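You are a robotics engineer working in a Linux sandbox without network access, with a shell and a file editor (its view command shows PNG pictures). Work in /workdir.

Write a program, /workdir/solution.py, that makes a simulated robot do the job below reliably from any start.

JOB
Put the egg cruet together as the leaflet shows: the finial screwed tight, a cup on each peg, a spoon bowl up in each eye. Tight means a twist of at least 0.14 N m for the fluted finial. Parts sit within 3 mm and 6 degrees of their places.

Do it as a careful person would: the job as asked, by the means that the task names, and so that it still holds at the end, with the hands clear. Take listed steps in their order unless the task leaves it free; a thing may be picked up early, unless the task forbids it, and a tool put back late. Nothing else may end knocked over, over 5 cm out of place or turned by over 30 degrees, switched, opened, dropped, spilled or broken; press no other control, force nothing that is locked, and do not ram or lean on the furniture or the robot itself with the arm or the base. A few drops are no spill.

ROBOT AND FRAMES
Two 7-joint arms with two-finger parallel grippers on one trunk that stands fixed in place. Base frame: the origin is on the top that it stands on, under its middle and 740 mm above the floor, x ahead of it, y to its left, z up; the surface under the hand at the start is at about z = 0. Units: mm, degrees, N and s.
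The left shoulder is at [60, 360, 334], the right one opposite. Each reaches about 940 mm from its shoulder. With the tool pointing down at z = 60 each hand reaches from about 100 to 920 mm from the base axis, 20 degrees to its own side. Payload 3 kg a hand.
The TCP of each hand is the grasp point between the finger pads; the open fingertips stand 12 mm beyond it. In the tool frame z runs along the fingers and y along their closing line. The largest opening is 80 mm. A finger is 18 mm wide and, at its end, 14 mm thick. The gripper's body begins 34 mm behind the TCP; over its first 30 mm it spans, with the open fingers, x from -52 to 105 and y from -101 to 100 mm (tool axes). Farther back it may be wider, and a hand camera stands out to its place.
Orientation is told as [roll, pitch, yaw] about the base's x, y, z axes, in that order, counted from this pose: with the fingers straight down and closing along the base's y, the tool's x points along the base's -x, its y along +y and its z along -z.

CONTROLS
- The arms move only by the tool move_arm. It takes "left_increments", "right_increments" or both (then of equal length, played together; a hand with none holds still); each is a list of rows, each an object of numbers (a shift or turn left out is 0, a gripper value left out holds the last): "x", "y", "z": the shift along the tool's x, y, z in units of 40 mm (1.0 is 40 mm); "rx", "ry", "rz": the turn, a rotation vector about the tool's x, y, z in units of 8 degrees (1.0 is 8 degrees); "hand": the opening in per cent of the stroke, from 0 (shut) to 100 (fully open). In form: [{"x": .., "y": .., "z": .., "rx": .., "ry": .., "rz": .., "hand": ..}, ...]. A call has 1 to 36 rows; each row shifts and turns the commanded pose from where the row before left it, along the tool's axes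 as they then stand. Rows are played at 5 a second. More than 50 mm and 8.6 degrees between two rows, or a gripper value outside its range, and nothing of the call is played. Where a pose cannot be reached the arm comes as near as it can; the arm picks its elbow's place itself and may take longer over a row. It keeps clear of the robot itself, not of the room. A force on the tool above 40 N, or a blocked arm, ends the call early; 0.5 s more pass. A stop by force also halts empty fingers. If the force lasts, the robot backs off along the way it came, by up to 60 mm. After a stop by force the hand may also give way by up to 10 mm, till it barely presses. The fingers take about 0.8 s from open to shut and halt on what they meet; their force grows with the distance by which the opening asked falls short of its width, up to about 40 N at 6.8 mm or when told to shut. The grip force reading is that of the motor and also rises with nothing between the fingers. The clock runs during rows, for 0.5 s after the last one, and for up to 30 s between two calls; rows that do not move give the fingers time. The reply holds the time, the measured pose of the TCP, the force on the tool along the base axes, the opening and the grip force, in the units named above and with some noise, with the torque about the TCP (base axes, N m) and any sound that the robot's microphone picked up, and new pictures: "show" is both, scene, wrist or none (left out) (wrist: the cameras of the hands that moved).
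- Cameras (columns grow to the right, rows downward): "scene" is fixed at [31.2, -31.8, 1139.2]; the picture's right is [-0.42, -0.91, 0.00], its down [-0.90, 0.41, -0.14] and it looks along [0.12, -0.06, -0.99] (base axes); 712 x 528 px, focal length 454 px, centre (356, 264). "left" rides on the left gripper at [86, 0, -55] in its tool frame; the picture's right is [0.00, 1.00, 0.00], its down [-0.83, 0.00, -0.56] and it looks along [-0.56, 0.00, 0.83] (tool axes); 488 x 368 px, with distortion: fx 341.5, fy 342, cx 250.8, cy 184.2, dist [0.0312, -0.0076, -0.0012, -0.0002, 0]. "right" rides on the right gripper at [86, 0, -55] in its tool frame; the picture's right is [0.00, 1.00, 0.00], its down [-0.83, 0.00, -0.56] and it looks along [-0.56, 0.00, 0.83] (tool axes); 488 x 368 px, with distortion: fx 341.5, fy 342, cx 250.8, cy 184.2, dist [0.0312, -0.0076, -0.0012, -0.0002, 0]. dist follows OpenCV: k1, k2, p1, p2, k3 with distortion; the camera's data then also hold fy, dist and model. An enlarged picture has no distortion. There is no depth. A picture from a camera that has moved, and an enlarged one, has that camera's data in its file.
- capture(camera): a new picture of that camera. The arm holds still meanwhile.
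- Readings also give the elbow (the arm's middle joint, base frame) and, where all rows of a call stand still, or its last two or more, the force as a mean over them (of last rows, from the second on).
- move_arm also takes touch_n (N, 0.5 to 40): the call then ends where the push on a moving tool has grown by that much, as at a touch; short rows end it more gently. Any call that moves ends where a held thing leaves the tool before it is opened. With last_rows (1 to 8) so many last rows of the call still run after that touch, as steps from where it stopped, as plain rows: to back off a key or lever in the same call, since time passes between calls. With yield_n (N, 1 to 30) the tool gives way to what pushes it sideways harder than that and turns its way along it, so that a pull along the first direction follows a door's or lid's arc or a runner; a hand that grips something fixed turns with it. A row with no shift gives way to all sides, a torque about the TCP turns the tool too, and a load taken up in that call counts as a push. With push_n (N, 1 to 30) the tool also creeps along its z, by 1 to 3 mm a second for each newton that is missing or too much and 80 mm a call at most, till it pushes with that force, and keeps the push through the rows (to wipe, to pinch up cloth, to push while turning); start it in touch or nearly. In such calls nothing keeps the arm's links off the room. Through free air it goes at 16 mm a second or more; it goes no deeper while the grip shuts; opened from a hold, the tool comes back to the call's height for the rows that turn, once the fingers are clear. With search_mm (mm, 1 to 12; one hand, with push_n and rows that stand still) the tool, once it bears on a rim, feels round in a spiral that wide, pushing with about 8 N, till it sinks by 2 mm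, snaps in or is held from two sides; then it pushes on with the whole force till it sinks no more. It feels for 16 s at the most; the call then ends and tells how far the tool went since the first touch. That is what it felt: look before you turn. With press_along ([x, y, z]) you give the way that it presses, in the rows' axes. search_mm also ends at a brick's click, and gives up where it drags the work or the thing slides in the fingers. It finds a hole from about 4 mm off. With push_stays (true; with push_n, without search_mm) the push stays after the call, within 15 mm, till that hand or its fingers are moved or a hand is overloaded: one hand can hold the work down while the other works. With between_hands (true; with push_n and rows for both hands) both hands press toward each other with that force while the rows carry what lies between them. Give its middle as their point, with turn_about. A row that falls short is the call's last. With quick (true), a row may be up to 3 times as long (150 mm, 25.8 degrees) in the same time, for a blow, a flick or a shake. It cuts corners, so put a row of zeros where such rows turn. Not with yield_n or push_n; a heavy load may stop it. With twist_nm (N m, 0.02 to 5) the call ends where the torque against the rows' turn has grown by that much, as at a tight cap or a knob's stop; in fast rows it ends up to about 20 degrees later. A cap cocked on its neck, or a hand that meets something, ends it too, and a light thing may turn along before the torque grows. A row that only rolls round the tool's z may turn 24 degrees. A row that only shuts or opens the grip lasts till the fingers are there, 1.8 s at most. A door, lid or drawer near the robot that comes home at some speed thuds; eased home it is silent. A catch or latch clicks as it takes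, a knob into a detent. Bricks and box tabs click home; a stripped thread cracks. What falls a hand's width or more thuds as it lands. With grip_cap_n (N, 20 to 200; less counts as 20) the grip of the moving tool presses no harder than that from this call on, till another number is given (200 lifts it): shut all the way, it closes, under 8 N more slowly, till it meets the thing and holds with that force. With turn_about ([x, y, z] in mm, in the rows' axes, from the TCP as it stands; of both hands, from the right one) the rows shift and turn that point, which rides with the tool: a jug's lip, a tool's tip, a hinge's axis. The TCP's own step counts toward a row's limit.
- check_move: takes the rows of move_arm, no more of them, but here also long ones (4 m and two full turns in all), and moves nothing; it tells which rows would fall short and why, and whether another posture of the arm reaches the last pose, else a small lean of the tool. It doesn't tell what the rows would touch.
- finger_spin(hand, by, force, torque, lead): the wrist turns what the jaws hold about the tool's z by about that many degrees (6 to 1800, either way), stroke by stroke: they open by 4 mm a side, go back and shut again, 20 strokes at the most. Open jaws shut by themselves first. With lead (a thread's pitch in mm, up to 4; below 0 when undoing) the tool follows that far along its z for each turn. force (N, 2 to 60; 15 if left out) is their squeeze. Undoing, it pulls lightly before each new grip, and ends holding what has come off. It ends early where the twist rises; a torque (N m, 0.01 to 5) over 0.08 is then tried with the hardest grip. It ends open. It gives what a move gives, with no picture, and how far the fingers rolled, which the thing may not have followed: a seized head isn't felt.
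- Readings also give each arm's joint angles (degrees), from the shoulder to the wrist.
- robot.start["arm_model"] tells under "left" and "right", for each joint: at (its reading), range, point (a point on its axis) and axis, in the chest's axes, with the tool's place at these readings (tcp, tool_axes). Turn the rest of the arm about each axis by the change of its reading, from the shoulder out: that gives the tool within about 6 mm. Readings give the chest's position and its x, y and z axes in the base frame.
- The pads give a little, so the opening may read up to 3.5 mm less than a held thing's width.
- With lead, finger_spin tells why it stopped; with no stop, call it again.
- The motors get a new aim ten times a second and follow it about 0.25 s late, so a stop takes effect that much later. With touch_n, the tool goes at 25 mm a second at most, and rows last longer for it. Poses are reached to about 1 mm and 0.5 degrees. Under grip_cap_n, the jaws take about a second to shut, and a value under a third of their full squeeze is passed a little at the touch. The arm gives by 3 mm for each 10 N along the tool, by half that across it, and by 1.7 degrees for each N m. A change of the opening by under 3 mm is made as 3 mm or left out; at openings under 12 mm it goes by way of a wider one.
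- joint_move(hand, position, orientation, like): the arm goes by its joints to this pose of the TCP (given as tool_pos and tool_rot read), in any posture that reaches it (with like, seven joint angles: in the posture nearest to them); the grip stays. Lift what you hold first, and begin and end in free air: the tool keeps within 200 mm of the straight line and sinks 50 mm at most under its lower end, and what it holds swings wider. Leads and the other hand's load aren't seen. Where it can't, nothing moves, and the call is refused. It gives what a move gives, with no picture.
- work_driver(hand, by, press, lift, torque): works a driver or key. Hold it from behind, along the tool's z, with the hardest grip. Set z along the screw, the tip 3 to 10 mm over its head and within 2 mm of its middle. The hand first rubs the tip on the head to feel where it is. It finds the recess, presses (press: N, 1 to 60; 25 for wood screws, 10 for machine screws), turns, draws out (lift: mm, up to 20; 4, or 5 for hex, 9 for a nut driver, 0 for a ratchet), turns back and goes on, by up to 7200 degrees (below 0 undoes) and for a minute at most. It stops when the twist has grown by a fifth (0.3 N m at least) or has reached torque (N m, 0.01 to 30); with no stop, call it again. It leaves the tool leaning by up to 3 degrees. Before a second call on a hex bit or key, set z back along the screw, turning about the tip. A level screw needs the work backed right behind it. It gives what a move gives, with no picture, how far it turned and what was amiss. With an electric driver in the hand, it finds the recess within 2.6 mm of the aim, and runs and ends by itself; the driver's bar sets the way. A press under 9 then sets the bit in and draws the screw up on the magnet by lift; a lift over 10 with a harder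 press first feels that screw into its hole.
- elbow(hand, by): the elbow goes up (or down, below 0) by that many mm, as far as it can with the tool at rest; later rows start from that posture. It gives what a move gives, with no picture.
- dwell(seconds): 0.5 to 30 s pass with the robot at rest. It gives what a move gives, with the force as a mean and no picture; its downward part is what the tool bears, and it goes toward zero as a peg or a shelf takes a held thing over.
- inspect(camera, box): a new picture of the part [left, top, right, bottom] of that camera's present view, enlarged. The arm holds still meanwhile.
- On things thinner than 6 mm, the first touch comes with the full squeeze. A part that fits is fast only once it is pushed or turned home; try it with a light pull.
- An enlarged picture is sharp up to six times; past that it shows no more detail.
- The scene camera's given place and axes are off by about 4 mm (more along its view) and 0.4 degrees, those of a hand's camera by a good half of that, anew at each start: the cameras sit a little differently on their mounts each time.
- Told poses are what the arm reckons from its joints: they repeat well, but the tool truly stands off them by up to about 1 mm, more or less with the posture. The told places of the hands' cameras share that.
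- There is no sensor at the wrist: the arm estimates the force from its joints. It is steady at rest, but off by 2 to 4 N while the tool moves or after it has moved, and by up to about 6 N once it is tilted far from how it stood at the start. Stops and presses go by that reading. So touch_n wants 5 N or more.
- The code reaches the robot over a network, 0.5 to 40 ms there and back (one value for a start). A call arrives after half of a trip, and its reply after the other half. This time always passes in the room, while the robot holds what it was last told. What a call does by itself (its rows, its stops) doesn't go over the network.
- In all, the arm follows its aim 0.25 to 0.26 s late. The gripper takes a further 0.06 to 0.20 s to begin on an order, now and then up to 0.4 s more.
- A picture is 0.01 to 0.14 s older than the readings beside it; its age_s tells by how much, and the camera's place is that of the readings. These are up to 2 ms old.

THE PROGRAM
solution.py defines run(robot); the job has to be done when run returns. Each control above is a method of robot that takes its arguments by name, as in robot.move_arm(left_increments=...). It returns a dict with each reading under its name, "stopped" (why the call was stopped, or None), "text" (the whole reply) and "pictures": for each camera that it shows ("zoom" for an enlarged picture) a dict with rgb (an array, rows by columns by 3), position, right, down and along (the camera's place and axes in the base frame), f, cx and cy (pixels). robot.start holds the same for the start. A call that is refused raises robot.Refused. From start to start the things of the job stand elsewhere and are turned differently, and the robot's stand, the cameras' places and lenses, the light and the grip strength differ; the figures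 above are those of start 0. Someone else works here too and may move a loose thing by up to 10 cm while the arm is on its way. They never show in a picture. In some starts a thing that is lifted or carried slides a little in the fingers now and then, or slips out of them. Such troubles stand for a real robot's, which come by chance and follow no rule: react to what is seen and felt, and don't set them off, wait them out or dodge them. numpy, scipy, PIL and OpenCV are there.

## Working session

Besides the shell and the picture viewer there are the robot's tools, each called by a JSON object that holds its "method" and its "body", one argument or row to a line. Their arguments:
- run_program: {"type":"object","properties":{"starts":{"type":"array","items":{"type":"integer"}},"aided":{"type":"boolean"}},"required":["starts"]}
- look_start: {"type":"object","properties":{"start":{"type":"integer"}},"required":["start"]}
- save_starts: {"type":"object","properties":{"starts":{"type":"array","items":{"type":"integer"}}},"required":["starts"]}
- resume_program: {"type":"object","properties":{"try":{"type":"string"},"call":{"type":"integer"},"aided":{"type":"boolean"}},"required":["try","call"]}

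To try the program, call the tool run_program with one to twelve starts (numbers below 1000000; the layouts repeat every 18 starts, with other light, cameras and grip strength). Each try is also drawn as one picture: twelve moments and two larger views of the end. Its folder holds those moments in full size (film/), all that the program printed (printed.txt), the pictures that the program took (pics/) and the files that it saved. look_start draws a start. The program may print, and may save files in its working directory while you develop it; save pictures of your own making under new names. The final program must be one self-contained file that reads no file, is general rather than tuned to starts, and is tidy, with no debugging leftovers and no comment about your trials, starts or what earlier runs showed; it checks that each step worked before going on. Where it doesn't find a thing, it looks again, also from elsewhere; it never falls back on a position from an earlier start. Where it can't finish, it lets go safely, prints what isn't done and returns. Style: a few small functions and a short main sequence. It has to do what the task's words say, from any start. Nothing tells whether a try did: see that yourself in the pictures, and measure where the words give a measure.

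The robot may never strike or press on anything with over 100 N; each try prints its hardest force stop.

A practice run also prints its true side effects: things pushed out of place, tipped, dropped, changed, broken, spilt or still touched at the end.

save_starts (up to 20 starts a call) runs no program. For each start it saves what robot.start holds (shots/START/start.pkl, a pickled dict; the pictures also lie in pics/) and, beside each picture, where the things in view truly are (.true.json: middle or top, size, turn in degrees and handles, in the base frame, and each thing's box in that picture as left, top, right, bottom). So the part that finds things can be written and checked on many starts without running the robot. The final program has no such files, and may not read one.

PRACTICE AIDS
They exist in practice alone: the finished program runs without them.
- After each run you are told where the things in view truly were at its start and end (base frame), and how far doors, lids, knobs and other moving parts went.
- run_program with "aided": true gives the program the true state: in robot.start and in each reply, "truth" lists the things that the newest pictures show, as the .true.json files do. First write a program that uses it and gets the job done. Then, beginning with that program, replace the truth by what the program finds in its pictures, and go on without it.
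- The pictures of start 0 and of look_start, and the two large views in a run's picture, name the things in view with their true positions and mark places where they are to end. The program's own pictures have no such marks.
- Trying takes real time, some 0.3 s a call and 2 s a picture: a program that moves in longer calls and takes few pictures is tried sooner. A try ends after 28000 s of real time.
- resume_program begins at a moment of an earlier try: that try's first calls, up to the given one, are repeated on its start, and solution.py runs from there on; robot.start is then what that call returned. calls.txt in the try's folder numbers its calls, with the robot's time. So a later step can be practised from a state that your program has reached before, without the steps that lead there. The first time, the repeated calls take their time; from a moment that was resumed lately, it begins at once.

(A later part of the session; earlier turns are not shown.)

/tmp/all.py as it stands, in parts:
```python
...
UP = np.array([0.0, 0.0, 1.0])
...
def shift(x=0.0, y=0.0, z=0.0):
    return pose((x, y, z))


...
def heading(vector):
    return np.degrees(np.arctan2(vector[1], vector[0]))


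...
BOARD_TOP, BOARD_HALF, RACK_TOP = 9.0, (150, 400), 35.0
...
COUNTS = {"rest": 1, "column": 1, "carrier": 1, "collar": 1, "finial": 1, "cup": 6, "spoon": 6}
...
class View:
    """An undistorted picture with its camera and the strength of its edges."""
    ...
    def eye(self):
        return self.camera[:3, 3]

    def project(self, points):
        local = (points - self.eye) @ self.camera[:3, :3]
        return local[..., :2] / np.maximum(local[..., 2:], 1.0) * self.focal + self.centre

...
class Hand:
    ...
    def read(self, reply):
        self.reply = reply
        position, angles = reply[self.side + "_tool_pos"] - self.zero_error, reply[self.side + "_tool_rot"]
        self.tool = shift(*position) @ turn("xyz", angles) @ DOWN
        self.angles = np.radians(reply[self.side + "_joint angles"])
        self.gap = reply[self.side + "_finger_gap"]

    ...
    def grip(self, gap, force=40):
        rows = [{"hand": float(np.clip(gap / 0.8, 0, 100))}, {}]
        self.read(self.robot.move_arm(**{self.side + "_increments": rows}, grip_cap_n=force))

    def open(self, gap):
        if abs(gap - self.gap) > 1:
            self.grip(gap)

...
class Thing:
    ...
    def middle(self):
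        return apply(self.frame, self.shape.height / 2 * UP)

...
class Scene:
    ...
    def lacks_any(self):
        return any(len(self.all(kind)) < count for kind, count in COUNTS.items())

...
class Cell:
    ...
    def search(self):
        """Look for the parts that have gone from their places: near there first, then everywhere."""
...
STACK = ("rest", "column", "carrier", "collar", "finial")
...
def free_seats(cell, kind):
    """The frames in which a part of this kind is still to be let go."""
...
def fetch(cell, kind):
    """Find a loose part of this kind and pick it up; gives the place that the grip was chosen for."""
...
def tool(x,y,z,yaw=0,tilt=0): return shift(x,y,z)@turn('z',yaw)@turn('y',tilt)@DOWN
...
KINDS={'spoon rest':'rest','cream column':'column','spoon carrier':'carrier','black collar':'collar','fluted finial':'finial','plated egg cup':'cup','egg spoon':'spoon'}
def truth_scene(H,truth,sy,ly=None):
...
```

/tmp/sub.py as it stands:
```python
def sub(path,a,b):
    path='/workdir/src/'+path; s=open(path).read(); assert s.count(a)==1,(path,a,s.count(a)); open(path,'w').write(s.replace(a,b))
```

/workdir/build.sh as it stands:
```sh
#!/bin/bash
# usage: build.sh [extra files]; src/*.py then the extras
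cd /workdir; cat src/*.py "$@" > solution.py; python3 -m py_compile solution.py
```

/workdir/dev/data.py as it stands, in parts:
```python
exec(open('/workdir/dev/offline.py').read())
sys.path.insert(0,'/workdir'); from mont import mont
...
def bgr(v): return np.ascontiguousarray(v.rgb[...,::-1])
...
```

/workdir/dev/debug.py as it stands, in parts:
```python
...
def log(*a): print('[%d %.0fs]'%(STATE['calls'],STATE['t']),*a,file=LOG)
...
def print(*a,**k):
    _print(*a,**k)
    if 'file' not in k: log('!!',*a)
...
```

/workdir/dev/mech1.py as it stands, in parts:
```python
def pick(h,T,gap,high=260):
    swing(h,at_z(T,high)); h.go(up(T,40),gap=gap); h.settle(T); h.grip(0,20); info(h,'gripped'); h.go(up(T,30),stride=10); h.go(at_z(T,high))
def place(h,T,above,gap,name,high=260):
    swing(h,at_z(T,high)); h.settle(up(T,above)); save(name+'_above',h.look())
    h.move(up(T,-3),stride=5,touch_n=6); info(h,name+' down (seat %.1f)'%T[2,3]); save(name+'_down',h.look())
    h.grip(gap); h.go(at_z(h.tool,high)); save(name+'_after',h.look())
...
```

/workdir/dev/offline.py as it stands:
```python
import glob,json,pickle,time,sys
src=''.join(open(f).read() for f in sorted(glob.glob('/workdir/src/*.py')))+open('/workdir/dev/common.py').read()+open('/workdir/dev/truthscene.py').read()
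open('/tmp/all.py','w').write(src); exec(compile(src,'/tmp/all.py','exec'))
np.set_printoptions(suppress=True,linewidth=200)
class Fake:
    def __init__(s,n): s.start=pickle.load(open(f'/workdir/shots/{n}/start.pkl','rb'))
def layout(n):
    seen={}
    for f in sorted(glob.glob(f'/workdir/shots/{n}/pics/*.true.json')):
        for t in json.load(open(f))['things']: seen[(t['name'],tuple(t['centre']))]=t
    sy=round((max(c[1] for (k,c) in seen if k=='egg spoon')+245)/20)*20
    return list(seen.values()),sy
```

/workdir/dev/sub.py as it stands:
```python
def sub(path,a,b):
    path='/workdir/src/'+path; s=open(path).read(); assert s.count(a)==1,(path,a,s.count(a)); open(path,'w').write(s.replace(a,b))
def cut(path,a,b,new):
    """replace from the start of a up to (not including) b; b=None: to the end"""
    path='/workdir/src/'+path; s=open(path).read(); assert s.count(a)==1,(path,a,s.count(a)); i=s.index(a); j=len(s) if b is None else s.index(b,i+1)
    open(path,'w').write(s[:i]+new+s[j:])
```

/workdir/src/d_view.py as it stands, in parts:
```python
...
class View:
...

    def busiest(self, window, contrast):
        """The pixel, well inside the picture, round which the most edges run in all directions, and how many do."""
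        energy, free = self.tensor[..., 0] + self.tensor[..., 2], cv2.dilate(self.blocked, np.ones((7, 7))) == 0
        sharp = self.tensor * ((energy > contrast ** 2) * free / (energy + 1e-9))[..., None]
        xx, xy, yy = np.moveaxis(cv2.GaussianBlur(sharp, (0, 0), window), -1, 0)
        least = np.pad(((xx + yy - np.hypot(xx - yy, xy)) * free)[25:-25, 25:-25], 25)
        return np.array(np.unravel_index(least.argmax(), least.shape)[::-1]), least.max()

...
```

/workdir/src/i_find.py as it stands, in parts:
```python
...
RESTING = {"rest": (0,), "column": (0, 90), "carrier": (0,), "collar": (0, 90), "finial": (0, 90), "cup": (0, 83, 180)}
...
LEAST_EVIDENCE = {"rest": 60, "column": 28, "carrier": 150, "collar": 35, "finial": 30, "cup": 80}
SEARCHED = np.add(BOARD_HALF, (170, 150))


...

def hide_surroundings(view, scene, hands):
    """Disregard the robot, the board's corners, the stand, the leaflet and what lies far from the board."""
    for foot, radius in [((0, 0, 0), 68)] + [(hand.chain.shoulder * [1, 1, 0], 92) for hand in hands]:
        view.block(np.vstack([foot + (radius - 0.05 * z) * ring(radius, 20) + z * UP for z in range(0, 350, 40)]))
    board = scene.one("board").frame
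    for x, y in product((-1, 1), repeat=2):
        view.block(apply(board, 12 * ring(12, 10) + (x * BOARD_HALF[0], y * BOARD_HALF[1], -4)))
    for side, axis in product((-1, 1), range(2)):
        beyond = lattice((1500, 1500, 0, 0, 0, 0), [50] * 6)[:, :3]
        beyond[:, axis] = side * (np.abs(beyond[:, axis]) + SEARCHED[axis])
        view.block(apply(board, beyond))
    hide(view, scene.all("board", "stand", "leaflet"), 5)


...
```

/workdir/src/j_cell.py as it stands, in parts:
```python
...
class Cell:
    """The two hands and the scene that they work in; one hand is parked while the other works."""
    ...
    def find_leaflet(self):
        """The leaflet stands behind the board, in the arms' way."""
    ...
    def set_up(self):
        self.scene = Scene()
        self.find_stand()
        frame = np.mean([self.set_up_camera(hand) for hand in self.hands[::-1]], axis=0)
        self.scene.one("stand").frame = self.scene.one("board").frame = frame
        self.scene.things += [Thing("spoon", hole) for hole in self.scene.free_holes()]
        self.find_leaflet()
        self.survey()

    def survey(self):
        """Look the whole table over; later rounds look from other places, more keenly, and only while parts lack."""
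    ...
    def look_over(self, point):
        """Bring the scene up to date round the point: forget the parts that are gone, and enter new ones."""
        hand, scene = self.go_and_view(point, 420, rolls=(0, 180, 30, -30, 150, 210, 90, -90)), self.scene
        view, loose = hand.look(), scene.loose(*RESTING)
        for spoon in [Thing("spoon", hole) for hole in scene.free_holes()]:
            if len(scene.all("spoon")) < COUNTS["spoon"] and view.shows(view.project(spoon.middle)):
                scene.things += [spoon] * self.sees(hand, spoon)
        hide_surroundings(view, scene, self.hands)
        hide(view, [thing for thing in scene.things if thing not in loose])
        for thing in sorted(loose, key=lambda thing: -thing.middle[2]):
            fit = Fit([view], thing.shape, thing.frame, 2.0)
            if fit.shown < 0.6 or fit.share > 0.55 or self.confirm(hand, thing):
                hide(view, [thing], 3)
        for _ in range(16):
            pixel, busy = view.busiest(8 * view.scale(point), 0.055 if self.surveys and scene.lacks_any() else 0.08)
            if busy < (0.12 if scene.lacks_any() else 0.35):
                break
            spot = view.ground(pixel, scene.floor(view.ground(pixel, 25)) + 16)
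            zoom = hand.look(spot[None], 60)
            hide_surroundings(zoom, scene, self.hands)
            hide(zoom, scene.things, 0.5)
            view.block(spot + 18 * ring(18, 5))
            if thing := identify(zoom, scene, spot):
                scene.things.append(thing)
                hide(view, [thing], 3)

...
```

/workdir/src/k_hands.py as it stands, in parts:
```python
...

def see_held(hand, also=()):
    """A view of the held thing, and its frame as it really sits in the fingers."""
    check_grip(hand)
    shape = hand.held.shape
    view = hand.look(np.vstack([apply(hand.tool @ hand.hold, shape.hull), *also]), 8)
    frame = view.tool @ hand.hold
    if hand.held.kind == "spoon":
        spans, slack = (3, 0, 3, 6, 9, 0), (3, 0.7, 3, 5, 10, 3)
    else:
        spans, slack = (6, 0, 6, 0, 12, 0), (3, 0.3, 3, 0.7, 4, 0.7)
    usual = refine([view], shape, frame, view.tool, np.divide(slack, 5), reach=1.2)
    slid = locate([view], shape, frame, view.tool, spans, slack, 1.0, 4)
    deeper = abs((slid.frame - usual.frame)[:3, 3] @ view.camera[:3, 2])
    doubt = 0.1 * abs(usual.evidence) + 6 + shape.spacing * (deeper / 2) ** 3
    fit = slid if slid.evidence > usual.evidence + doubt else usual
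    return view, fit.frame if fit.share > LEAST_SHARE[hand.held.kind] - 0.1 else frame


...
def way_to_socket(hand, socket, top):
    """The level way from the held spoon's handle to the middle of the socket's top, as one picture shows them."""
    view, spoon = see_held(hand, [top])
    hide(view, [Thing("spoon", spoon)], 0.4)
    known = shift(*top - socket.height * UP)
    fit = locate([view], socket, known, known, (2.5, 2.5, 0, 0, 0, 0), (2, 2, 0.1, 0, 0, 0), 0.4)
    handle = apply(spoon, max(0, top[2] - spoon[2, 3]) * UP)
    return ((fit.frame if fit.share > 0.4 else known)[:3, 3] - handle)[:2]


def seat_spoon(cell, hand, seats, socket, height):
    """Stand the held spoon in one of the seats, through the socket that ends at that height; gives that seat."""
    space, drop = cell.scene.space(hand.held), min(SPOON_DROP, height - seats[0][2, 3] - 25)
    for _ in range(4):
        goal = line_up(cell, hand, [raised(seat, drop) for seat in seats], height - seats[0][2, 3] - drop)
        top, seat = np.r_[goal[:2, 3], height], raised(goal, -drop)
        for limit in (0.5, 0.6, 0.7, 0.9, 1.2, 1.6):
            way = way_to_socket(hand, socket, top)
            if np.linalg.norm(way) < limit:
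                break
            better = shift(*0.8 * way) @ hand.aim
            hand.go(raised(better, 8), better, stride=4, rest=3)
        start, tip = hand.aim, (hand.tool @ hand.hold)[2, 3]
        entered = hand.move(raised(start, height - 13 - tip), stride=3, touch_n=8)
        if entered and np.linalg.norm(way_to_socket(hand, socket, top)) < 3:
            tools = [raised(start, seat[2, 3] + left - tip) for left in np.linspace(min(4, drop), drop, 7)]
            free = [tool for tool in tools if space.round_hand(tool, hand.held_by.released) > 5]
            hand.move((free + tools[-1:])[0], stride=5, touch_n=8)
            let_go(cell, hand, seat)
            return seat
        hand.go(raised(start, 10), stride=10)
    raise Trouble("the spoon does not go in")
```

View /workdir/v/m.png

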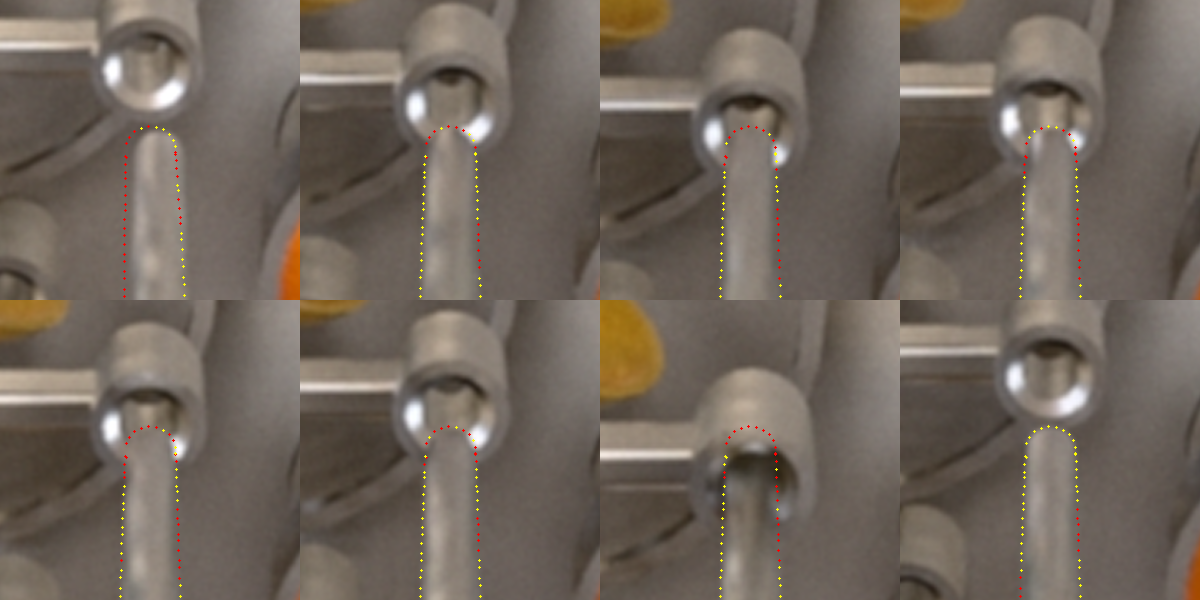

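```bash
cd /workdir && cat > /tmp/t32.py <<'EOF'
import re,glob
for f in ['runs/031_start54','runs/031_start57','runs/033_start59','runs/033_start61']:
    L=open('/workdir/'+f+'/log.txt').read().split('\n'); out=''
    for i,l in enumerate(L):
        if 'sees bowl' in l: out+='\n rack '+re.search(r'd (\[.*\])',l).group(1)
        if 'see_held spoon' in l:
            u=[float(x) for x in re.search(r'd \[(.*)\]',L[i-1]).group(1).split()]; s=[float(x) for x in re.search(r'd \[(.*)\]',l).group(1).split()]
            eu,es=[int(re.search(r'ev (-?\d+)',x).group(1)) for x in (L[i-1],l)]
            lu='way_to' not in L[i+1]
            out+=' | LU %.1f/%.1f(%d/%d):'%(u[4],s[4],eu,es) if lu else ' %.1f'%u[4]
        if '* move_arm' in l and out: out+=' STOP'
    print(f,out)
EOF
python3 /tmp/t32.py
```

```text
runs/031_start54 
 rack [-0.1  0.   0.  -0.8 -1.6 -0.3] | LU 2.4/2.2(8/14): 0.7 0.4 0.3 -0.4
 rack [ 0.1 -0.1  0.   0.4 -1.4  0.1] | LU -0.7/-0.8(5/7): -0.8 0.8 -0.8 0.6 1.3 -0.6
 rack [-0.6  0.1  0.   0.5 -1.6 -0.1] | LU -1.2/-1.3(22/25): -0.3 -0.2 0.7 -0.2 0.0
 rack [-1.   0.1  0.   0.4 -1.2 -0.2] | LU 1.1/-2.4(7/29): 0.7 -0.1 -0.1 -0.1
 rack [-0.5 -0.   0.   0.4 -1.4 -0.4] | LU -0.8/-1.4(20/26): 0.0 0.5 -0.7 -0.0 0.5 -0.5
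 rack [-0.5  0.   0.   0.3 -1.6  0.1] | LU -3.3/-1.2(5/24): -0.2 0.4 -0.1 0.4 -0.2 -0.2
runs/031_start57 
 rack [ 1.1 -0.1  0.   1.2 -1.3  0.1] | LU -1.3/-1.6(13/14): -0.1 -0.4 -0.6
 rack [ 0.5 -0.   0.   0.1 -1.4 -0.2] | LU -0.5/-0.5(9/11): 0.2 0.1 0.0
 rack [-0.4 -0.   0.   0.4 -1.2 -0. ] | LU -1.4/-1.6(21/23): 0.1 0.2 -0.4 0.3 -0.5
 rack [ 0.1 -0.1  0.   0.5 -1.6  0. ] | LU -1.4/-3.9(21/25): 0.1 0.2 -0.2
 rack [ 0.5  0.   0.   0.2 -1.8  0.6] | LU -1.7/-3.1(17/23): -0.2 0.2 -0.1
 rack [-0.4 -0.   0.   0.5 -1.  -0.1] | LU -1.3/-1.5(18/23): -0.3 -0.3 -0.1
runs/033_start59 
 rack [ 0.4 -0.1  0.   1.2 -1.5  0.1] | LU -0.1/-0.2(25/25): 0.5 -0.1 -0.1 0.4 0.7 -0.2
 rack [-0.5  0.2 -0.   0.1 -1.2 -0.1] | LU -0.2/1.9(29/31): 0.1 -0.0 -0.5 -0.8
 rack [-1.3  0.2  0.   0.  -2.   0. ] | LU 0.0/-0.2(24/26): -0.1 -0.2 0.3 -0.2 -0.1 -0.2
 rack [ 0.4 -0.2  0.   0.2 -1.6  0.1] | LU -0.2/-0.1(21/34): -0.5 1.2 -0.2 1.2 -0.3 1.2 -1.4 | LU -0.0/0.1(29/28): -0.2 0.8 1.0 -0.2 1.2 0.1 -1.0
 rack [-0.4  0.1  0.  -0.3 -1.1  0.1] | LU -0.2/-1.0(26/26): -0.1 0.1 -0.8 0.0 0.0 -0.5
 rack [-1.2  0.1  0.  -0.1 -2.  -0. ] | LU -0.2/-0.2(23/26): 0.0 0.0 0.3
runs/033_start61 
 rack [ 0.7 -0.2  0.   1.4 -1.2 -0.4] | LU 1.0/1.3(9/9): 0.5 0.2 0.1 -0.9
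 rack [ 0.4 -0.1  0.   0.2 -1.5 -0.3] | LU -0.4/2.4(1/4): 0.2 0.7 -0.4 1.0 -0.4 -0.4 0.1
 rack [-1.2  0.1  0.  -0.6 -2.3  0.5] | LU 0.4/0.3(23/27): 0.2 0.2 0.1 -0.1
 rack [-1.5  0.1  0.  -0.5 -1.8  0.1] | LU 0.4/0.3(20/24): 0.1 -0.1 0.0 -0.2
 rack [-1.7  0.1  0.  -0.7 -1.7 -0.1] | LU 0.3/0.0(17/21): -0.4 0.0 -0.5
 rack [-1.5  0.1  0.  -0.7 -2.2  0.3] | LU 0.7/0.5(24/27): -0.1 0.6 0.4 0.6
```

```bash
cd /workdir && cat > /tmp/e3.py <<'EOF'
import sys; sys.path.insert(0,'/workdir/dev')
from sub import *
sub('k_hands.py','''def see_held(hand, also=()):
    """A view of the held thing, and its frame as it really sits in the fingers."""''','''def see_held(hand, also=(), firmness=5):
    """A view of the held thing and its frame: near where it was thought to be, unless it has clearly slid."""''')
sub('k_hands.py','(3, 0.7, 3, 5, 10, 3)','(3, 0.7, 3, 5, 7, 3)')
sub('k_hands.py','np.divide(slack, 5)','np.divide(slack, firmness)')
sub('k_hands.py','see_held(hand, [top])','see_held(hand, [top], 40)')
sub('k_hands.py','(0.5, 0.6, 0.7, 0.9, 1.2, 1.6)','(0.5, 0.7, 0.9, 1.2)')
sub('k_hands.py','shift(*0.8 * way)','shift(*0.9 * way)')
EOF
python3 /tmp/e3.py && ./build.sh dev/debug.py
```

```text
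(no output)
```

{"method": "run_program", "body": {
  "starts": [62,64,66,67]
}}

```text
start 62: the program ran to its end; ended at 1327 s after 727 calls; force stops 0; side effects: none; picture: runs/034_start62/film.png
truly, at the start (base frame, mm): spoon rest middle [450.0, 140.0, 24.0], turned -90.0 degrees; cream column middle [330.0, 148.0, 29.0], turned -144.0 degrees; spoon carrier middle [472.0, -210.0, 17.0], turned 3.0 degrees; black collar middle [257.0, 199.0, 16.0], turned -81.0 degrees; plated egg cup middle [166.0, 136.0, 27.0], turned 26.0 degrees; egg spoon middle [254.0, -265.0, 65.0], turned -90.0 degrees; plated egg cup middle [245.0, 356.0, 36.0], turned -147.0 degrees; egg spoon middle [254.0, -315.0, 65.0], turned -90.0 degrees; plated egg cup middle [354.0, 212.0, 36.0], turned 171.0 degrees; egg spoon middle [254.0, -365.0, 65.0], turned -90.0 degrees; plated egg cup middle [394.0, 354.0, 36.0], turned 174.0 degrees; egg spoon middle [314.0, -266.0, 65.0], turned -90.0 degrees; plated egg cup middle [487.0, 235.0, 36.0], turned 130.0 degrees; egg spoon middle [314.0, -315.0, 65.0], turned -90.0 degrees; plated egg cup middle [536.0, 261.0, 19.0], turned 51.0 degrees; egg spoon middle [314.0, -365.0, 65.0], turned -90.0 degrees
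truly, at the end (base frame, mm): spoon rest middle [355.0, -20.0, 40.0], turned -60.0 degrees; cream column middle [355.0, -19.0, 75.0], turned -176.0 degrees; spoon carrier middle [355.0, -20.0, 103.0], turned 151.0 degrees; black collar middle [355.0, -20.0, 118.0], turned 108.0 degrees; plated egg cup middle [290.0, -58.0, 52.0], turned -108.0 degrees; egg spoon middle [370.0, -45.0, 101.0], turned 30.0 degrees; plated egg cup middle [290.0, 19.0, 52.0], turned -12.0 degrees; egg spoon middle [325.0, -20.0, 101.0], turned -90.0 degrees; plated egg cup middle [421.0, 17.0, 52.0], turned -176.0 degrees; egg spoon middle [341.0, -46.0, 101.0], turned -29.0 degrees; plated egg cup middle [420.0, -58.0, 52.0], turned 129.0 degrees; egg spoon middle [370.0, 6.0, 101.0], turned 149.0 degrees; plated egg cup middle [354.0, -96.0, 52.0], turned 24.0 degrees; egg spoon middle [385.0, -19.0, 101.0], turned 89.0 degrees; plated egg cup middle [354.0, 56.0, 52.0], turned -118.0 degrees; egg spoon middle [339.0, 6.0, 101.0], turned -149.0 degrees

start 64: the program ran to its end; ended at 1517 s after 794 calls; force stops 0; side effects: none; picture: runs/034_start64/film.png
truly, at the start (base frame, mm): spoon rest middle [450.0, 40.0, 24.0], turned -90.0 degrees; cream column middle [378.0, 28.0, 29.0], turned -172.0 degrees; spoon carrier middle [418.0, -302.0, 17.0], turned 13.0 degrees; black collar middle [274.0, 72.0, 16.0], turned 51.0 degrees; egg spoon middle [254.0, -365.0, 65.0], turned -90.0 degrees; plated egg cup middle [215.0, 256.0, 36.0], turned 26.0 degrees; egg spoon middle [254.0, -415.0, 65.0], turned -90.0 degrees; plated egg cup middle [454.0, 163.0, 36.0], turned -167.0 degrees; egg spoon middle [254.0, -465.0, 65.0], turned -90.0 degrees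; plated egg cup middle [323.0, 218.0, 36.0], turned 104.0 degrees; egg spoon middle [314.0, -366.0, 65.0], turned -90.0 degrees; plated egg cup middle [396.0, 233.0, 36.0], turned -84.0 degrees; egg spoon middle [314.0, -415.0, 65.0], turned -90.0 degrees; plated egg cup middle [483.0, 242.0, 36.0], turned -159.0 degrees; egg spoon middle [314.0, -465.0, 65.0], turned -90.0 degrees; fluted finial middle [497.0, -168.0, 22.0], turned -55.0 degrees
truly, at the end (base frame, mm): spoon rest middle [356.0, -120.0, 40.0], turned -72.0 degrees; cream column middle [355.0, -120.0, 75.0], turned -156.0 degrees; spoon carrier middle [355.0, -119.0, 103.0], turned 88.0 degrees; plated egg cup middle [289.0, -157.0, 52.0], turned 119.0 degrees; egg spoon middle [370.0, -146.0, 101.0], turned 29.0 degrees; plated egg cup middle [356.0, -44.0, 52.0], turned 159.0 degrees; egg spoon middle [325.0, -119.0, 101.0], turned -90.0 degrees; plated egg cup middle [420.0, -158.0, 52.0], turned 162.0 degrees; egg spoon middle [339.0, -144.0, 101.0], turned -31.0 degrees; plated egg cup middle [421.0, -82.0, 52.0], turned 164.0 degrees; egg spoon middle [371.0, -95.0, 101.0], turned 150.0 degrees; plated egg cup middle [355.0, -196.0, 52.0], turned -56.0 degrees; egg spoon middle [384.0, -121.0, 101.0], turned 90.0 degrees; plated egg cup middle [289.0, -82.0, 52.0], turned -173.0 degrees; egg spoon middle [341.0, -94.0, 101.0], turned -151.0 degrees; fluted finial middle [355.0, -120.0, 146.0], turned 24.0 degrees

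start 66: the program ran to its end; ended at 1284 s after 713 calls; force stops 0; side effects: none; picture: runs/034_start66/film.png
truly, at the start (base frame, mm): spoon rest middle [450.0, 40.0, 24.0], turned -90.0 degrees; cream column middle [373.0, 87.0, 29.0], turned -164.0 degrees; spoon carrier middle [482.0, -304.0, 17.0], turned 16.0 degrees; plated egg cup middle [257.0, 73.0, 36.0], turned -150.0 degrees; egg spoon middle [254.0, -365.0, 65.0], turned -90.0 degrees; plated egg cup middle [98.0, 77.0, 27.0], turned -82.0 degrees; egg spoon middle [254.0, -415.0, 65.0], turned -90.0 degrees; plated egg cup middle [324.0, 169.0, 36.0], turned 140.0 degrees; egg spoon middle [254.0, -465.0, 65.0], turned -90.0 degrees; plated egg cup middle [379.0, 248.0, 36.0], turned -128.0 degrees; egg spoon middle [314.0, -366.0, 65.0], turned -90.0 degrees; plated egg cup middle [457.0, 146.0, 36.0], turned -5.0 degrees; egg spoon middle [314.0, -415.0, 65.0], turned -90.0 degrees; plated egg cup middle [552.0, 206.0, 19.0], turned 70.0 degrees; egg spoon middle [314.0, -465.0, 65.0], turned -90.0 degrees; fluted finial middle [381.0, -332.0, 22.0], turned -49.0 degrees
truly, at the end (base frame, mm): spoon rest middle [355.0, -120.0, 40.0], turned -60.0 degrees; cream column middle [355.0, -120.0, 75.0], turned -149.0 degrees; spoon carrier middle [354.0, -120.0, 103.0], turned 152.0 degrees; black collar middle [355.0, -119.0, 118.0], turned -172.0 degrees; plated egg cup middle [290.0, -81.0, 52.0], turned -91.0 degrees; egg spoon middle [341.0, -146.0, 101.0], turned -30.0 degrees; plated egg cup middle [290.0, -158.0, 52.0], turned 83.0 degrees; egg spoon middle [370.0, -145.0, 101.0], turned 30.0 degrees; plated egg cup middle [356.0, -195.0, 52.0], turned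 95.0 degrees; egg spoon middle [324.0, -121.0, 101.0], turned -90.0 degrees; plated egg cup middle [420.0, -158.0, 52.0], turned -142.0 degrees; egg spoon middle [339.0, -95.0, 101.0], turned -150.0 degrees; plated egg cup middle [420.0, -82.0, 52.0], turned -34.0 degrees; egg spoon middle [368.0, -94.0, 101.0], turned 150.0 degrees; plated egg cup middle [356.0, -44.0, 52.0], turned -132.0 degrees; egg spoon middle [385.0, -119.0, 101.0], turned 90.0 degrees

start 67: the program ran to its end; ended at 1395 s after 764 calls; force stops 0; side effects: none; picture: runs/034_start67/film.png
truly, at the start (base frame, mm): spoon rest middle [450.0, 140.0, 24.0], turned -90.0 degrees; cream column middle [328.0, 162.0, 29.0], turned 162.0 degrees; spoon carrier middle [463.0, -214.0, 17.0], turned 31.0 degrees; black collar middle [286.0, 371.0, 16.0], turned -107.0 degrees; plated egg cup middle [172.0, 95.0, 27.0], turned -56.0 degrees; egg spoon middle [254.0, -265.0, 65.0], turned -90.0 degrees; plated egg cup middle [29.0, 193.0, 27.0], turned 80.0 degrees; egg spoon middle [254.0, -315.0, 65.0], turned -90.0 degrees; plated egg cup middle [333.0, 248.0, 36.0], turned -72.0 degrees; egg spoon middle [254.0, -365.0, 65.0], turned -90.0 degrees; plated egg cup middle [428.0, 379.0, 36.0], turned 168.0 degrees; egg spoon middle [314.0, -266.0, 65.0], turned -90.0 degrees; plated egg cup middle [406.0, 239.0, 36.0], turned -171.0 degrees; egg spoon middle [314.0, -315.0, 65.0], turned -90.0 degrees; plated egg cup middle [576.0, 400.0, 19.0], turned -48.0 degrees; egg spoon middle [314.0, -365.0, 65.0], turned -90.0 degrees
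truly, at the end (base frame, mm): spoon rest middle [355.0, -20.0, 40.0], turned -60.0 degrees; cream column middle [355.0, -21.0, 75.0], turned -138.0 degrees; spoon carrier middle [355.0, -20.0, 103.0], turned 90.0 degrees; black collar middle [355.0, -20.0, 118.0], turned 149.0 degrees; plated egg cup middle [289.0, 18.0, 52.0], turned 49.0 degrees; egg spoon middle [254.0, -265.0, 65.0], turned -90.0 degrees; plated egg cup middle [29.0, 193.0, 27.0], turned 80.0 degrees; egg spoon middle [254.0, -315.0, 65.0], turned -90.0 degrees; plated egg cup middle [355.0, 56.0, 52.0], turned -12.0 degrees; egg spoon middle [254.0, -365.0, 65.0], turned -90.0 degrees; plated egg cup middle [421.0, -58.0, 52.0], turned 108.0 degrees; egg spoon middle [314.0, -266.0, 65.0], turned -90.0 degrees; plated egg cup middle [421.0, 18.0, 52.0], turned -143.0 degrees; egg spoon middle [314.0, -315.0, 65.0], turned -90.0 degrees; plated egg cup middle [356.0, -95.0, 52.0], turned -27.0 degrees; egg spoon middle [314.0, -365.0, 65.0], turned -90.0 degrees
Trying anew: the carrier is not in the fingers (opening 0.0 mm)
Trying anew: no loose cup was found
Trying anew: no loose cup was found
Trying anew: no loose cup was found
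Trying anew: no loose cup was found
Trying anew: no loose cup was found
Trying anew: no loose cup was found
Trying anew: no loose cup was found
Giving up: no loose cup was found. Not done: cup, spoon, spoon, spoon, spoon, spoon, spoon.
```

```bash
cd /workdir && cat > /tmp/t33.py <<'EOF'
exec(open('/workdir/dev/data.py').read())
for n in range(18):
    truth,sy=layout(n)
    parts=[t for t in truth if t['name'] in KINDS and KINDS[t['name']]!='spoon']
    miss={k:c-sum(KINDS[t['name']]==k for t in parts) for k,c in COUNTS.items() if k!='spoon'}
    print(n,sy,[(KINDS[t['name']],int(t['centre'][0]),int(t['centre'][1]),int(t['tilt'])) for t in parts if not(205<t['centre'][0]<505 and abs(t['centre'][1]-sy)<400)],'unseen',{k:v for k,v in miss.items() if v})
p=Fake(13).start['pictures']['scene']; v=View(p); im=bgr(v).copy()
for x in range(-200,901,100):
    for y in range(-800,801,100):
        u=v.project(np.array([x,y,0.])).astype(int); cv2.circle(im,tuple(map(int,u)),2 if x and y else 3,(0,0,255) if x and y else (255,0,0),-1)
cv2.imwrite('/workdir/v/m.png',cv2.resize(im,None,fx=1.5,fy=1.5))
EOF
rm -f v/m.png; python3 /tmp/t33.py; grep -B4 -A10 "carrier is not in" runs/034_start67/log.txt | cut -c1-170
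```

```text
0 -120 [('collar', 97, 234, 0), ('cup', 130, 158, 0), ('cup', 546, 272, 81)] unseen {'finial': 1}
1 -120 [('cup', 107, 75, 0), ('cup', 400, 323, 82)] unseen {'collar': 1, 'cup': 1}
2 -120 [] unseen {'cup': 1}
3 -120 [('collar', 186, 244, 90), ('cup', 174, 2, 0), ('cup', 130, 94, 0)] unseen {'finial': 1}
4 -120 [('cup', 120, 245, 0), ('cup', 550, 279, 84)] unseen {'finial': 1}
5 -20 [('cup', 549, 223, 82)] unseen {'collar': 1}
6 -120 [('cup', 374, 324, 84), ('cup', 476, 325, 84), ('cup', 535, 177, 84)] unseen {'finial': 1}
7 -120 [('collar', 119, -1, 0), ('cup', 137, 74, 0), ('cup', 549, 173, 82), ('cup', 488, 316, 84)] unseen {'finial': 1}
8 -20 [('cup', 166, 136, 0), ('cup', 536, 261, 84)] unseen {'finial': 1}
9 -120 [('cup', 142, 157, 0), ('cup', 420, 322, 84)] unseen {'finial': 1}
10 -120 [('cup', 171, 209, 82)] unseen {'finial': 1}
11 -20 [('cup', 136, 104, 0), ('cup', 549, 306, 84)] unseen {}
12 -120 [('collar', 195, 264, 0), ('cup', 552, 206, 84)] unseen {'cup': 1}
13 -20 [('cup', 172, 95, 0), ('cup', 576, 400, 84)] unseen {'cup': 1}
14 -120 [('cup', 156, 169, 0)] unseen {'collar': 1}
15 80 [('collar', 115, 207, 0), ('cup', 258, 522, 82), ('cup', 497, 525, 81)] unseen {'finial': 1}
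16 -120 [('cup', 451, 330, 84)] unseen {'collar': 1, 'cup': 1}
17 -20 [('cup', 442, 426, 84)] unseen {'finial': 1}
[158 287s] lower True dz -0.3 cpu 0
[162 292s]   seen_in_seat column d [ 0.9 -0.5 -0.3  0.2  0.   0. ] share 0.65 shown 1.00 ev 56 (355.0 -21.6 55.2) ln 0.2
[171 308s] choose_plan carrier [ 462. -215.   17.] left cost 1.4 | (460 -216 25) yaw -148 tilt 37 -> (356 -21 111) yaw -29 tilt 38 cpu 1
[172 308s]   sees carrier d [ 0.3  0.8  0.1 -0.  -0.   0. ] share 0.80 shown 1.00 ev 445 (462.0 -214.6 9.1) ln 0.0
[178 319s] !! Trying anew: the carrier is not in the fingers (opening 0.0 mm)
[180 322s] drop [('carrier', [462.0, -214.0, 17.0])] cpu 0
[185 327s] identify [ 415. -266.] -> ('carrier', [421.3, -254.9, 17.0], 0) cpu 2
[203 358s]   sees finial d [-0.7 -3.3  0.1 -0.   0.3 -0.8] share 0.42 shown 1.00 ev 33 (400.2 -177.2 21.9) ln 89.9
[236 416s] choose_plan carrier [ 421. -255.   17.] right cost 0.5 | (423 -255 25) yaw -23 tilt 44 -> (356 -19 111) yaw 30 tilt 45 cpu 0
[237 416s]   sees carrier d [-0.   2.1 -0.   0.   0.  -0.1] share 0.67 shown 1.00 ev 314 (421.3 -252.7 9.0) ln 0.0
[244 427s] take gap 70.6 cpu 0
[249 432s]   usual d [-0.7 -0.1  0.1 -0.  -0.3  0. ] share 0.62 ev 183
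[249 432s]   see_held carrier d [-0.8 -0.2  0.2 -0.2 -0.3 -0.1] share 0.63 shown 0.69 ev 191 (354.8 -21.2 152.3) ln 0.5
[252 438s]   * move_arm row 13 (right hand): changed by as much as was asked;   [355.9, -19.8, 111.1] F [0.0, 3.8, 4.6] gap 70.6
[252 438s] lower True dz -0.8 cpu 0
```

View /workdir/v/m.png

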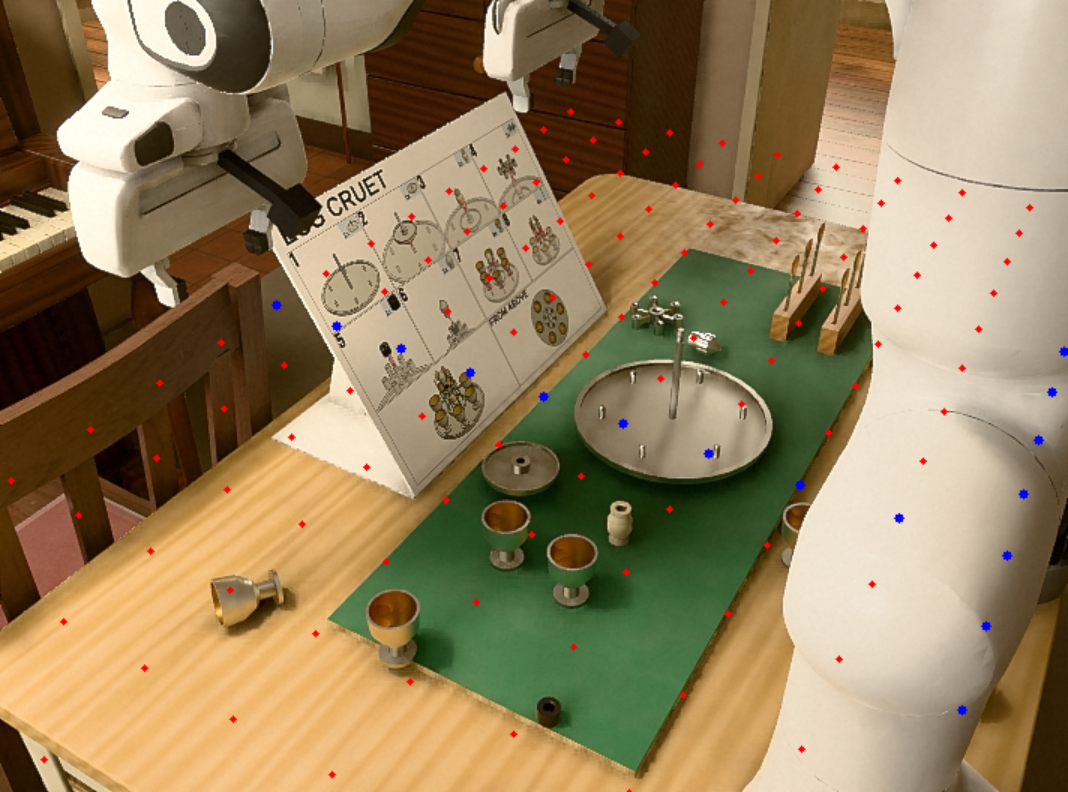

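```bash
cd /workdir && cat > /tmp/e4.py <<'EOF'
import sys; sys.path.insert(0,'/workdir/dev')
from sub import *
sub('i_find.py','''def hide_surroundings(view, scene, hands):
    """Disregard the robot, the board's corners, the stand, the leaflet and what lies far from the board."""''','''def hide_surroundings(view, scene, hands, reach):
    """Disregard the robot, the board's corners, the stand, the leaflet and what lies beyond that reach of the board."""''')
sub('i_find.py','+ SEARCHED[axis])','+ BOARD_HALF[axis] + reach)')
sub('i_find.py','''SEARCHED = np.add(BOARD_HALF, (170, 150))
''','')
sub('j_cell.py','''        hide_surroundings(view, scene, self.hands)
''','''        reach, contrast = (280, 0.055) if self.surveys and scene.lacks_any() else (170, 0.08)
        hide_surroundings(view, scene, self.hands, reach)
''')
sub('j_cell.py','hide_surroundings(zoom, scene, self.hands)','hide_surroundings(zoom, scene, self.hands, reach)')
sub('j_cell.py','0.055 if self.surveys and scene.lacks_any() else 0.08)','contrast)')
sub('j_cell.py','''        self.find_leaflet()
        self.survey()
''','''        self.find_leaflet()
        for _ in range(2):
            self.survey()
''')
EOF
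python3 /tmp/e4.py && ./build.sh dev/debug.py; cat > /tmp/t34.py <<'EOF'
exec(open('/workdir/dev/data.py').read())
def desc(T): return '(%d %d %d) yaw %d tilt %d'%(*T[:3,3],heading(np.cross(T[:3,1],UP)),np.degrees(np.arcsin(T[2,0])))
Cell.approach=lambda *a,**k:True
def take(cell,plan): cell.plan=plan; print('  take',plan.thing.kind,plan.thing.middle.round(),plan.hand.side,'%.1f'%plan.cost,'w',plan.grip.width,desc(plan.pick.tool),'->',desc(plan.place.tool),np.degrees(plan.pick.angles).round())
def set_down(cell,hand,frames): cell.plan.thing.frame=cell.plan.place.tool@cell.plan.hold
Cell.search=Cell.survey=Cell.look_over=lambda *a:None
for pos in eval(sys.argv[1]):
    cell=Cell(Fake(13)); truth,sy=layout(13); sc=cell.scene=truth_scene(None,truth,sy); t0=time.time()
    sc.things=[t for t in sc.things if t.kind not in RESTING]
    for k in STACK:
        t=Thing(k,np.eye(4)); sc.things.append(t); t.frame=t.seat=free_seats(cell,k)[0]
    sc.things.append(Thing('cup',shift(*pos,0)))
    print(pos)
    try: fetch(cell,'cup')
    except Trouble as e: print(e)
    print('  %.0fs'%(time.time()-t0),flush=True)
EOF
python3 /tmp/t34.py "[(29,193),(60,200)]"
```

```text
(29, 193)
  take cup [ 29. 193.  27.] left 7.7 w 43 (26 192 50) yaw -165 tilt 59 -> (356 -96 76) yaw -45 tilt 59 [127.  17.   2. 162. -36.  61.  -0.]
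  25s
(60, 200)
  take cup [ 60. 200.  27.] left 5.1 w 43 (62 198 50) yaw -30 tilt 52 -> (356 -97 76) yaw -60 tilt 52 [ 67.  11.  -1. 167.  35.  54.   1.]
  2s
```

{"method": "run_program", "body": {
  "starts": [85,68,70,71]
}}

```text
start 85: the program ran to its end; ended at 1374 s after 761 calls; force stops 0; side effects: none; picture: runs/035_start85/film.png
truly, at the start (base frame, mm): spoon rest middle [450.0, 140.0, 24.0], turned -90.0 degrees; cream column middle [328.0, 162.0, 29.0], turned 162.0 degrees; spoon carrier middle [463.0, -214.0, 17.0], turned 31.0 degrees; black collar middle [286.0, 371.0, 16.0], turned -107.0 degrees; plated egg cup middle [172.0, 95.0, 27.0], turned -56.0 degrees; egg spoon middle [254.0, -265.0, 65.0], turned -90.0 degrees; egg spoon middle [254.0, -315.0, 65.0], turned -90.0 degrees; plated egg cup middle [333.0, 248.0, 36.0], turned -72.0 degrees; egg spoon middle [254.0, -365.0, 65.0], turned -90.0 degrees; plated egg cup middle [428.0, 379.0, 36.0], turned 168.0 degrees; egg spoon middle [314.0, -266.0, 65.0], turned -90.0 degrees; plated egg cup middle [406.0, 239.0, 36.0], turned -171.0 degrees; egg spoon middle [314.0, -315.0, 65.0], turned -90.0 degrees; plated egg cup middle [576.0, 400.0, 19.0], turned -48.0 degrees; egg spoon middle [314.0, -365.0, 65.0], turned -90.0 degrees; fluted finial middle [381.0, -178.0, 22.0], turned 63.0 degrees
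truly, at the end (base frame, mm): spoon rest middle [355.0, -19.0, 40.0], turned -59.0 degrees; cream column middle [355.0, -19.0, 75.0], turned -149.0 degrees; spoon carrier middle [355.0, -19.0, 103.0], turned 150.0 degrees; black collar middle [356.0, -20.0, 118.0], turned -17.0 degrees; plated egg cup middle [172.0, 95.0, 27.0], turned -56.0 degrees; egg spoon middle [254.0, -265.0, 65.0], turned -90.0 degrees; egg spoon middle [254.0, -315.0, 65.0], turned -90.0 degrees; plated egg cup middle [333.0, 248.0, 36.0], turned -72.0 degrees; egg spoon middle [254.0, -365.0, 65.0], turned -90.0 degrees; plated egg cup middle [428.0, 379.0, 36.0], turned 168.0 degrees; egg spoon middle [314.0, -266.0, 65.0], turned -90.0 degrees; plated egg cup middle [406.0, 239.0, 36.0], turned -171.0 degrees; egg spoon middle [314.0, -315.0, 65.0], turned -90.0 degrees; plated egg cup middle [576.0, 400.0, 19.0], turned -48.0 degrees; egg spoon middle [314.0, -365.0, 65.0], turned -90.0 degrees; fluted finial middle [355.0, -20.0, 153.0], turned -45.0 degrees
Trying anew: the finial is not seen in its place
Trying anew: no loose finial was found
Trying anew: no loose finial was found
Trying anew: no loose finial was found
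Trying anew: no loose finial was found
Trying anew: no loose finial was found
Trying anew: no loose finial was found
Giving up: no loose finial was found. Not done: finial, tightening, cup, cup, cup, cup, cup, cup, spoon, spoon, spoon, spoon, spoon, spoon.

start 68: the program ran to its end; ended at 1633 s after 909 calls; force stops 0; side effects: none; picture: runs/035_start68/film.png
truly, at the start (base frame, mm): spoon rest middle [450.0, 40.0, 24.0], turned -90.0 degrees; cream column middle [488.0, -143.0, 29.0], turned 33.0 degrees; spoon carrier middle [414.0, -337.0, 17.0], turned -172.0 degrees; plated egg cup middle [234.0, 29.0, 36.0], turned 107.0 degrees; egg spoon middle [254.0, -365.0, 65.0], turned -90.0 degrees; egg spoon middle [254.0, -415.0, 65.0], turned -90.0 degrees; plated egg cup middle [332.0, 138.0, 36.0], turned 118.0 degrees; egg spoon middle [254.0, -465.0, 65.0], turned -90.0 degrees; plated egg cup middle [343.0, 269.0, 36.0], turned 25.0 degrees; egg spoon middle [314.0, -366.0, 65.0], turned -90.0 degrees; plated egg cup middle [470.0, 134.0, 36.0], turned -5.0 degrees; egg spoon middle [314.0, -415.0, 65.0], turned -90.0 degrees; plated egg cup middle [445.0, 198.0, 36.0], turned 11.0 degrees; egg spoon middle [314.0, -465.0, 65.0], turned -90.0 degrees; fluted finial middle [344.0, -303.0, 22.0], turned -18.0 degrees; cruet leaflet middle [622.0, -130.0, 133.0], turned -91.0 degrees
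truly, at the end (base frame, mm): spoon rest middle [355.0, -120.0, 40.0], turned -60.0 degrees; cream column middle [356.0, -120.0, 75.0], turned 104.0 degrees; spoon carrier middle [355.0, -120.0, 103.0], turned -90.0 degrees; plated egg cup middle [289.0, -82.0, 52.0], turned 167.0 degrees; egg spoon middle [370.0, -145.0, 101.0], turned 30.0 degrees; plated egg cup middle [289.0, -157.0, 52.0], turned -87.0 degrees; egg spoon middle [326.0, -119.0, 101.0], turned -90.0 degrees; plated egg cup middle [355.0, -44.0, 52.0], turned 149.0 degrees; egg spoon middle [341.0, -146.0, 101.0], turned -30.0 degrees; plated egg cup middle [421.0, -158.0, 52.0], turned 11.0 degrees; egg spoon middle [370.0, -94.0, 101.0], turned 150.0 degrees; plated egg cup middle [356.0, -196.0, 52.0], turned 42.0 degrees; egg spoon middle [385.0, -120.0, 101.0], turned 91.0 degrees; plated egg cup middle [420.0, -82.0, 52.0], turned 10.0 degrees; egg spoon middle [341.0, -93.0, 101.0], turned -150.0 degrees; fluted finial middle [355.0, -120.0, 146.0], turned 7.0 degrees
Trying anew: the column is not in the fingers (opening 6.7 mm)
Trying anew: there is no way to place the collar as it is held
Trying anew: there is no way to place the collar as it is held

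start 70: the program ran to its end; ended at 699 s after 430 calls; force stops 0; side effects: none; picture: runs/035_start70/film.png
truly, at the start (base frame, mm): spoon rest middle [450.0, 40.0, 24.0], turned -90.0 degrees; cream column middle [502.0, -253.0, 29.0], turned -71.0 degrees; spoon carrier middle [433.0, -321.0, 17.0], turned -180.0 degrees; plated egg cup middle [155.0, -4.0, 19.0], turned 87.0 degrees; egg spoon middle [254.0, -365.0, 65.0], turned -90.0 degrees; plated egg cup middle [252.0, 265.0, 36.0], turned 81.0 degrees; egg spoon middle [254.0, -415.0, 65.0], turned -90.0 degrees; plated egg cup middle [395.0, 182.0, 36.0], turned -179.0 degrees; egg spoon middle [254.0, -465.0, 65.0], turned -90.0 degrees; plated egg cup middle [365.0, 263.0, 36.0], turned 27.0 degrees; egg spoon middle [314.0, -366.0, 65.0], turned -90.0 degrees; plated egg cup middle [479.0, 210.0, 36.0], turned -84.0 degrees; egg spoon middle [314.0, -415.0, 65.0], turned -90.0 degrees; plated egg cup middle [451.0, 330.0, 19.0], turned 174.0 degrees; egg spoon middle [314.0, -465.0, 65.0], turned -90.0 degrees; fluted finial middle [501.0, -32.0, 22.0], turned 144.0 degrees
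truly, at the end (base frame, mm): spoon rest middle [355.0, -120.0, 40.0], turned -74.0 degrees; cream column middle [355.0, -119.0, 75.0], turned 162.0 degrees; spoon carrier middle [355.0, -119.0, 103.0], turned -90.0 degrees; black collar middle [355.0, -121.0, 118.0], turned -12.0 degrees; plated egg cup middle [155.0, -4.0, 19.0], turned 87.0 degrees; egg spoon middle [254.0, -365.0, 65.0], turned -90.0 degrees; plated egg cup middle [252.0, 265.0, 36.0], turned 81.0 degrees; egg spoon middle [254.0, -415.0, 65.0], turned -90.0 degrees; plated egg cup middle [395.0, 182.0, 36.0], turned -179.0 degrees; egg spoon middle [254.0, -465.0, 65.0], turned -90.0 degrees; plated egg cup middle [365.0, 263.0, 36.0], turned 27.0 degrees; egg spoon middle [314.0, -366.0, 65.0], turned -90.0 degrees; plated egg cup middle [479.0, 210.0, 36.0], turned -84.0 degrees; egg spoon middle [314.0, -415.0, 65.0], turned -90.0 degrees; plated egg cup middle [451.0, 330.0, 19.0], turned 174.0 degrees; egg spoon middle [314.0, -465.0, 65.0], turned -90.0 degrees
Trying anew: the finial is not where it was seen
Trying anew: the finial is not where it was seen
Trying anew: the finial is not where it was seen
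Trying anew: the finial is not where it was seen
Trying anew: the finial is not where it was seen
Trying anew: the finial is not where it was seen
Trying anew: the finial is not where it was seen
Giving up: the finial is not where it was seen. Not done: finial, tightening, cup, cup, cup, cup, cup, cup, spoon, spoon, spoon, spoon, spoon, spoon.

start 71: the program ran to its end; ended at 1423 s after 794 calls; force stops 0; side effects: none; picture: runs/035_start71/film.png
truly, at the start (base frame, mm): spoon rest middle [465.0, 152.0, 24.0], turned -6.0 degrees; cream column middle [337.0, 180.0, 29.0], turned -45.0 degrees; spoon carrier middle [414.0, -185.0, 17.0], turned -92.0 degrees; black collar middle [256.0, 235.0, 16.0], turned 10.0 degrees; plated egg cup middle [229.0, 377.0, 36.0], turned 84.0 degrees; egg spoon middle [254.0, -265.0, 65.0], turned -90.0 degrees; plated egg cup middle [211.0, 298.0, 36.0], turned -91.0 degrees; egg spoon middle [254.0, -315.0, 65.0], turned -90.0 degrees; plated egg cup middle [442.0, 426.0, 19.0], turned 2.0 degrees; egg spoon middle [254.0, -365.0, 65.0], turned -90.0 degrees; plated egg cup middle [374.0, 312.0, 36.0], turned 147.0 degrees; egg spoon middle [314.0, -266.0, 65.0], turned -90.0 degrees; plated egg cup middle [472.0, 231.0, 36.0], turned 3.0 degrees; egg spoon middle [314.0, -315.0, 65.0], turned -90.0 degrees; plated egg cup middle [466.0, 298.0, 36.0], turned 2.0 degrees; egg spoon middle [314.0, -365.0, 65.0], turned -90.0 degrees
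truly, at the end (base frame, mm): spoon rest middle [355.0, -20.0, 40.0], turned 29.0 degrees; cream column middle [355.0, -21.0, 75.0], turned -46.0 degrees; spoon carrier middle [356.0, -20.0, 103.0], turned -29.0 degrees; plated egg cup middle [355.0, 56.0, 52.0], turned 164.0 degrees; egg spoon middle [371.0, -45.0, 101.0], turned 29.0 degrees; plated egg cup middle [290.0, 18.0, 52.0], turned 104.0 degrees; egg spoon middle [326.0, -21.0, 101.0], turned -90.0 degrees; plated egg cup middle [356.0, -95.0, 52.0], turned 81.0 degrees; egg spoon middle [341.0, -45.0, 101.0], turned -30.0 degrees; plated egg cup middle [290.0, -58.0, 52.0], turned 9.0 degrees; egg spoon middle [371.0, 5.0, 101.0], turned 150.0 degrees; plated egg cup middle [420.0, 18.0, 52.0], turned -87.0 degrees; egg spoon middle [386.0, -19.0, 101.0], turned 90.0 degrees; plated egg cup middle [421.0, -58.0, 52.0], turned -84.0 degrees; egg spoon middle [341.0, 6.0, 101.0], turned -150.0 degrees; fluted finial middle [355.0, -20.0, 146.0], turned -39.0 degrees
Trying anew: the cup is not in the fingers (opening 31.5 mm)
```

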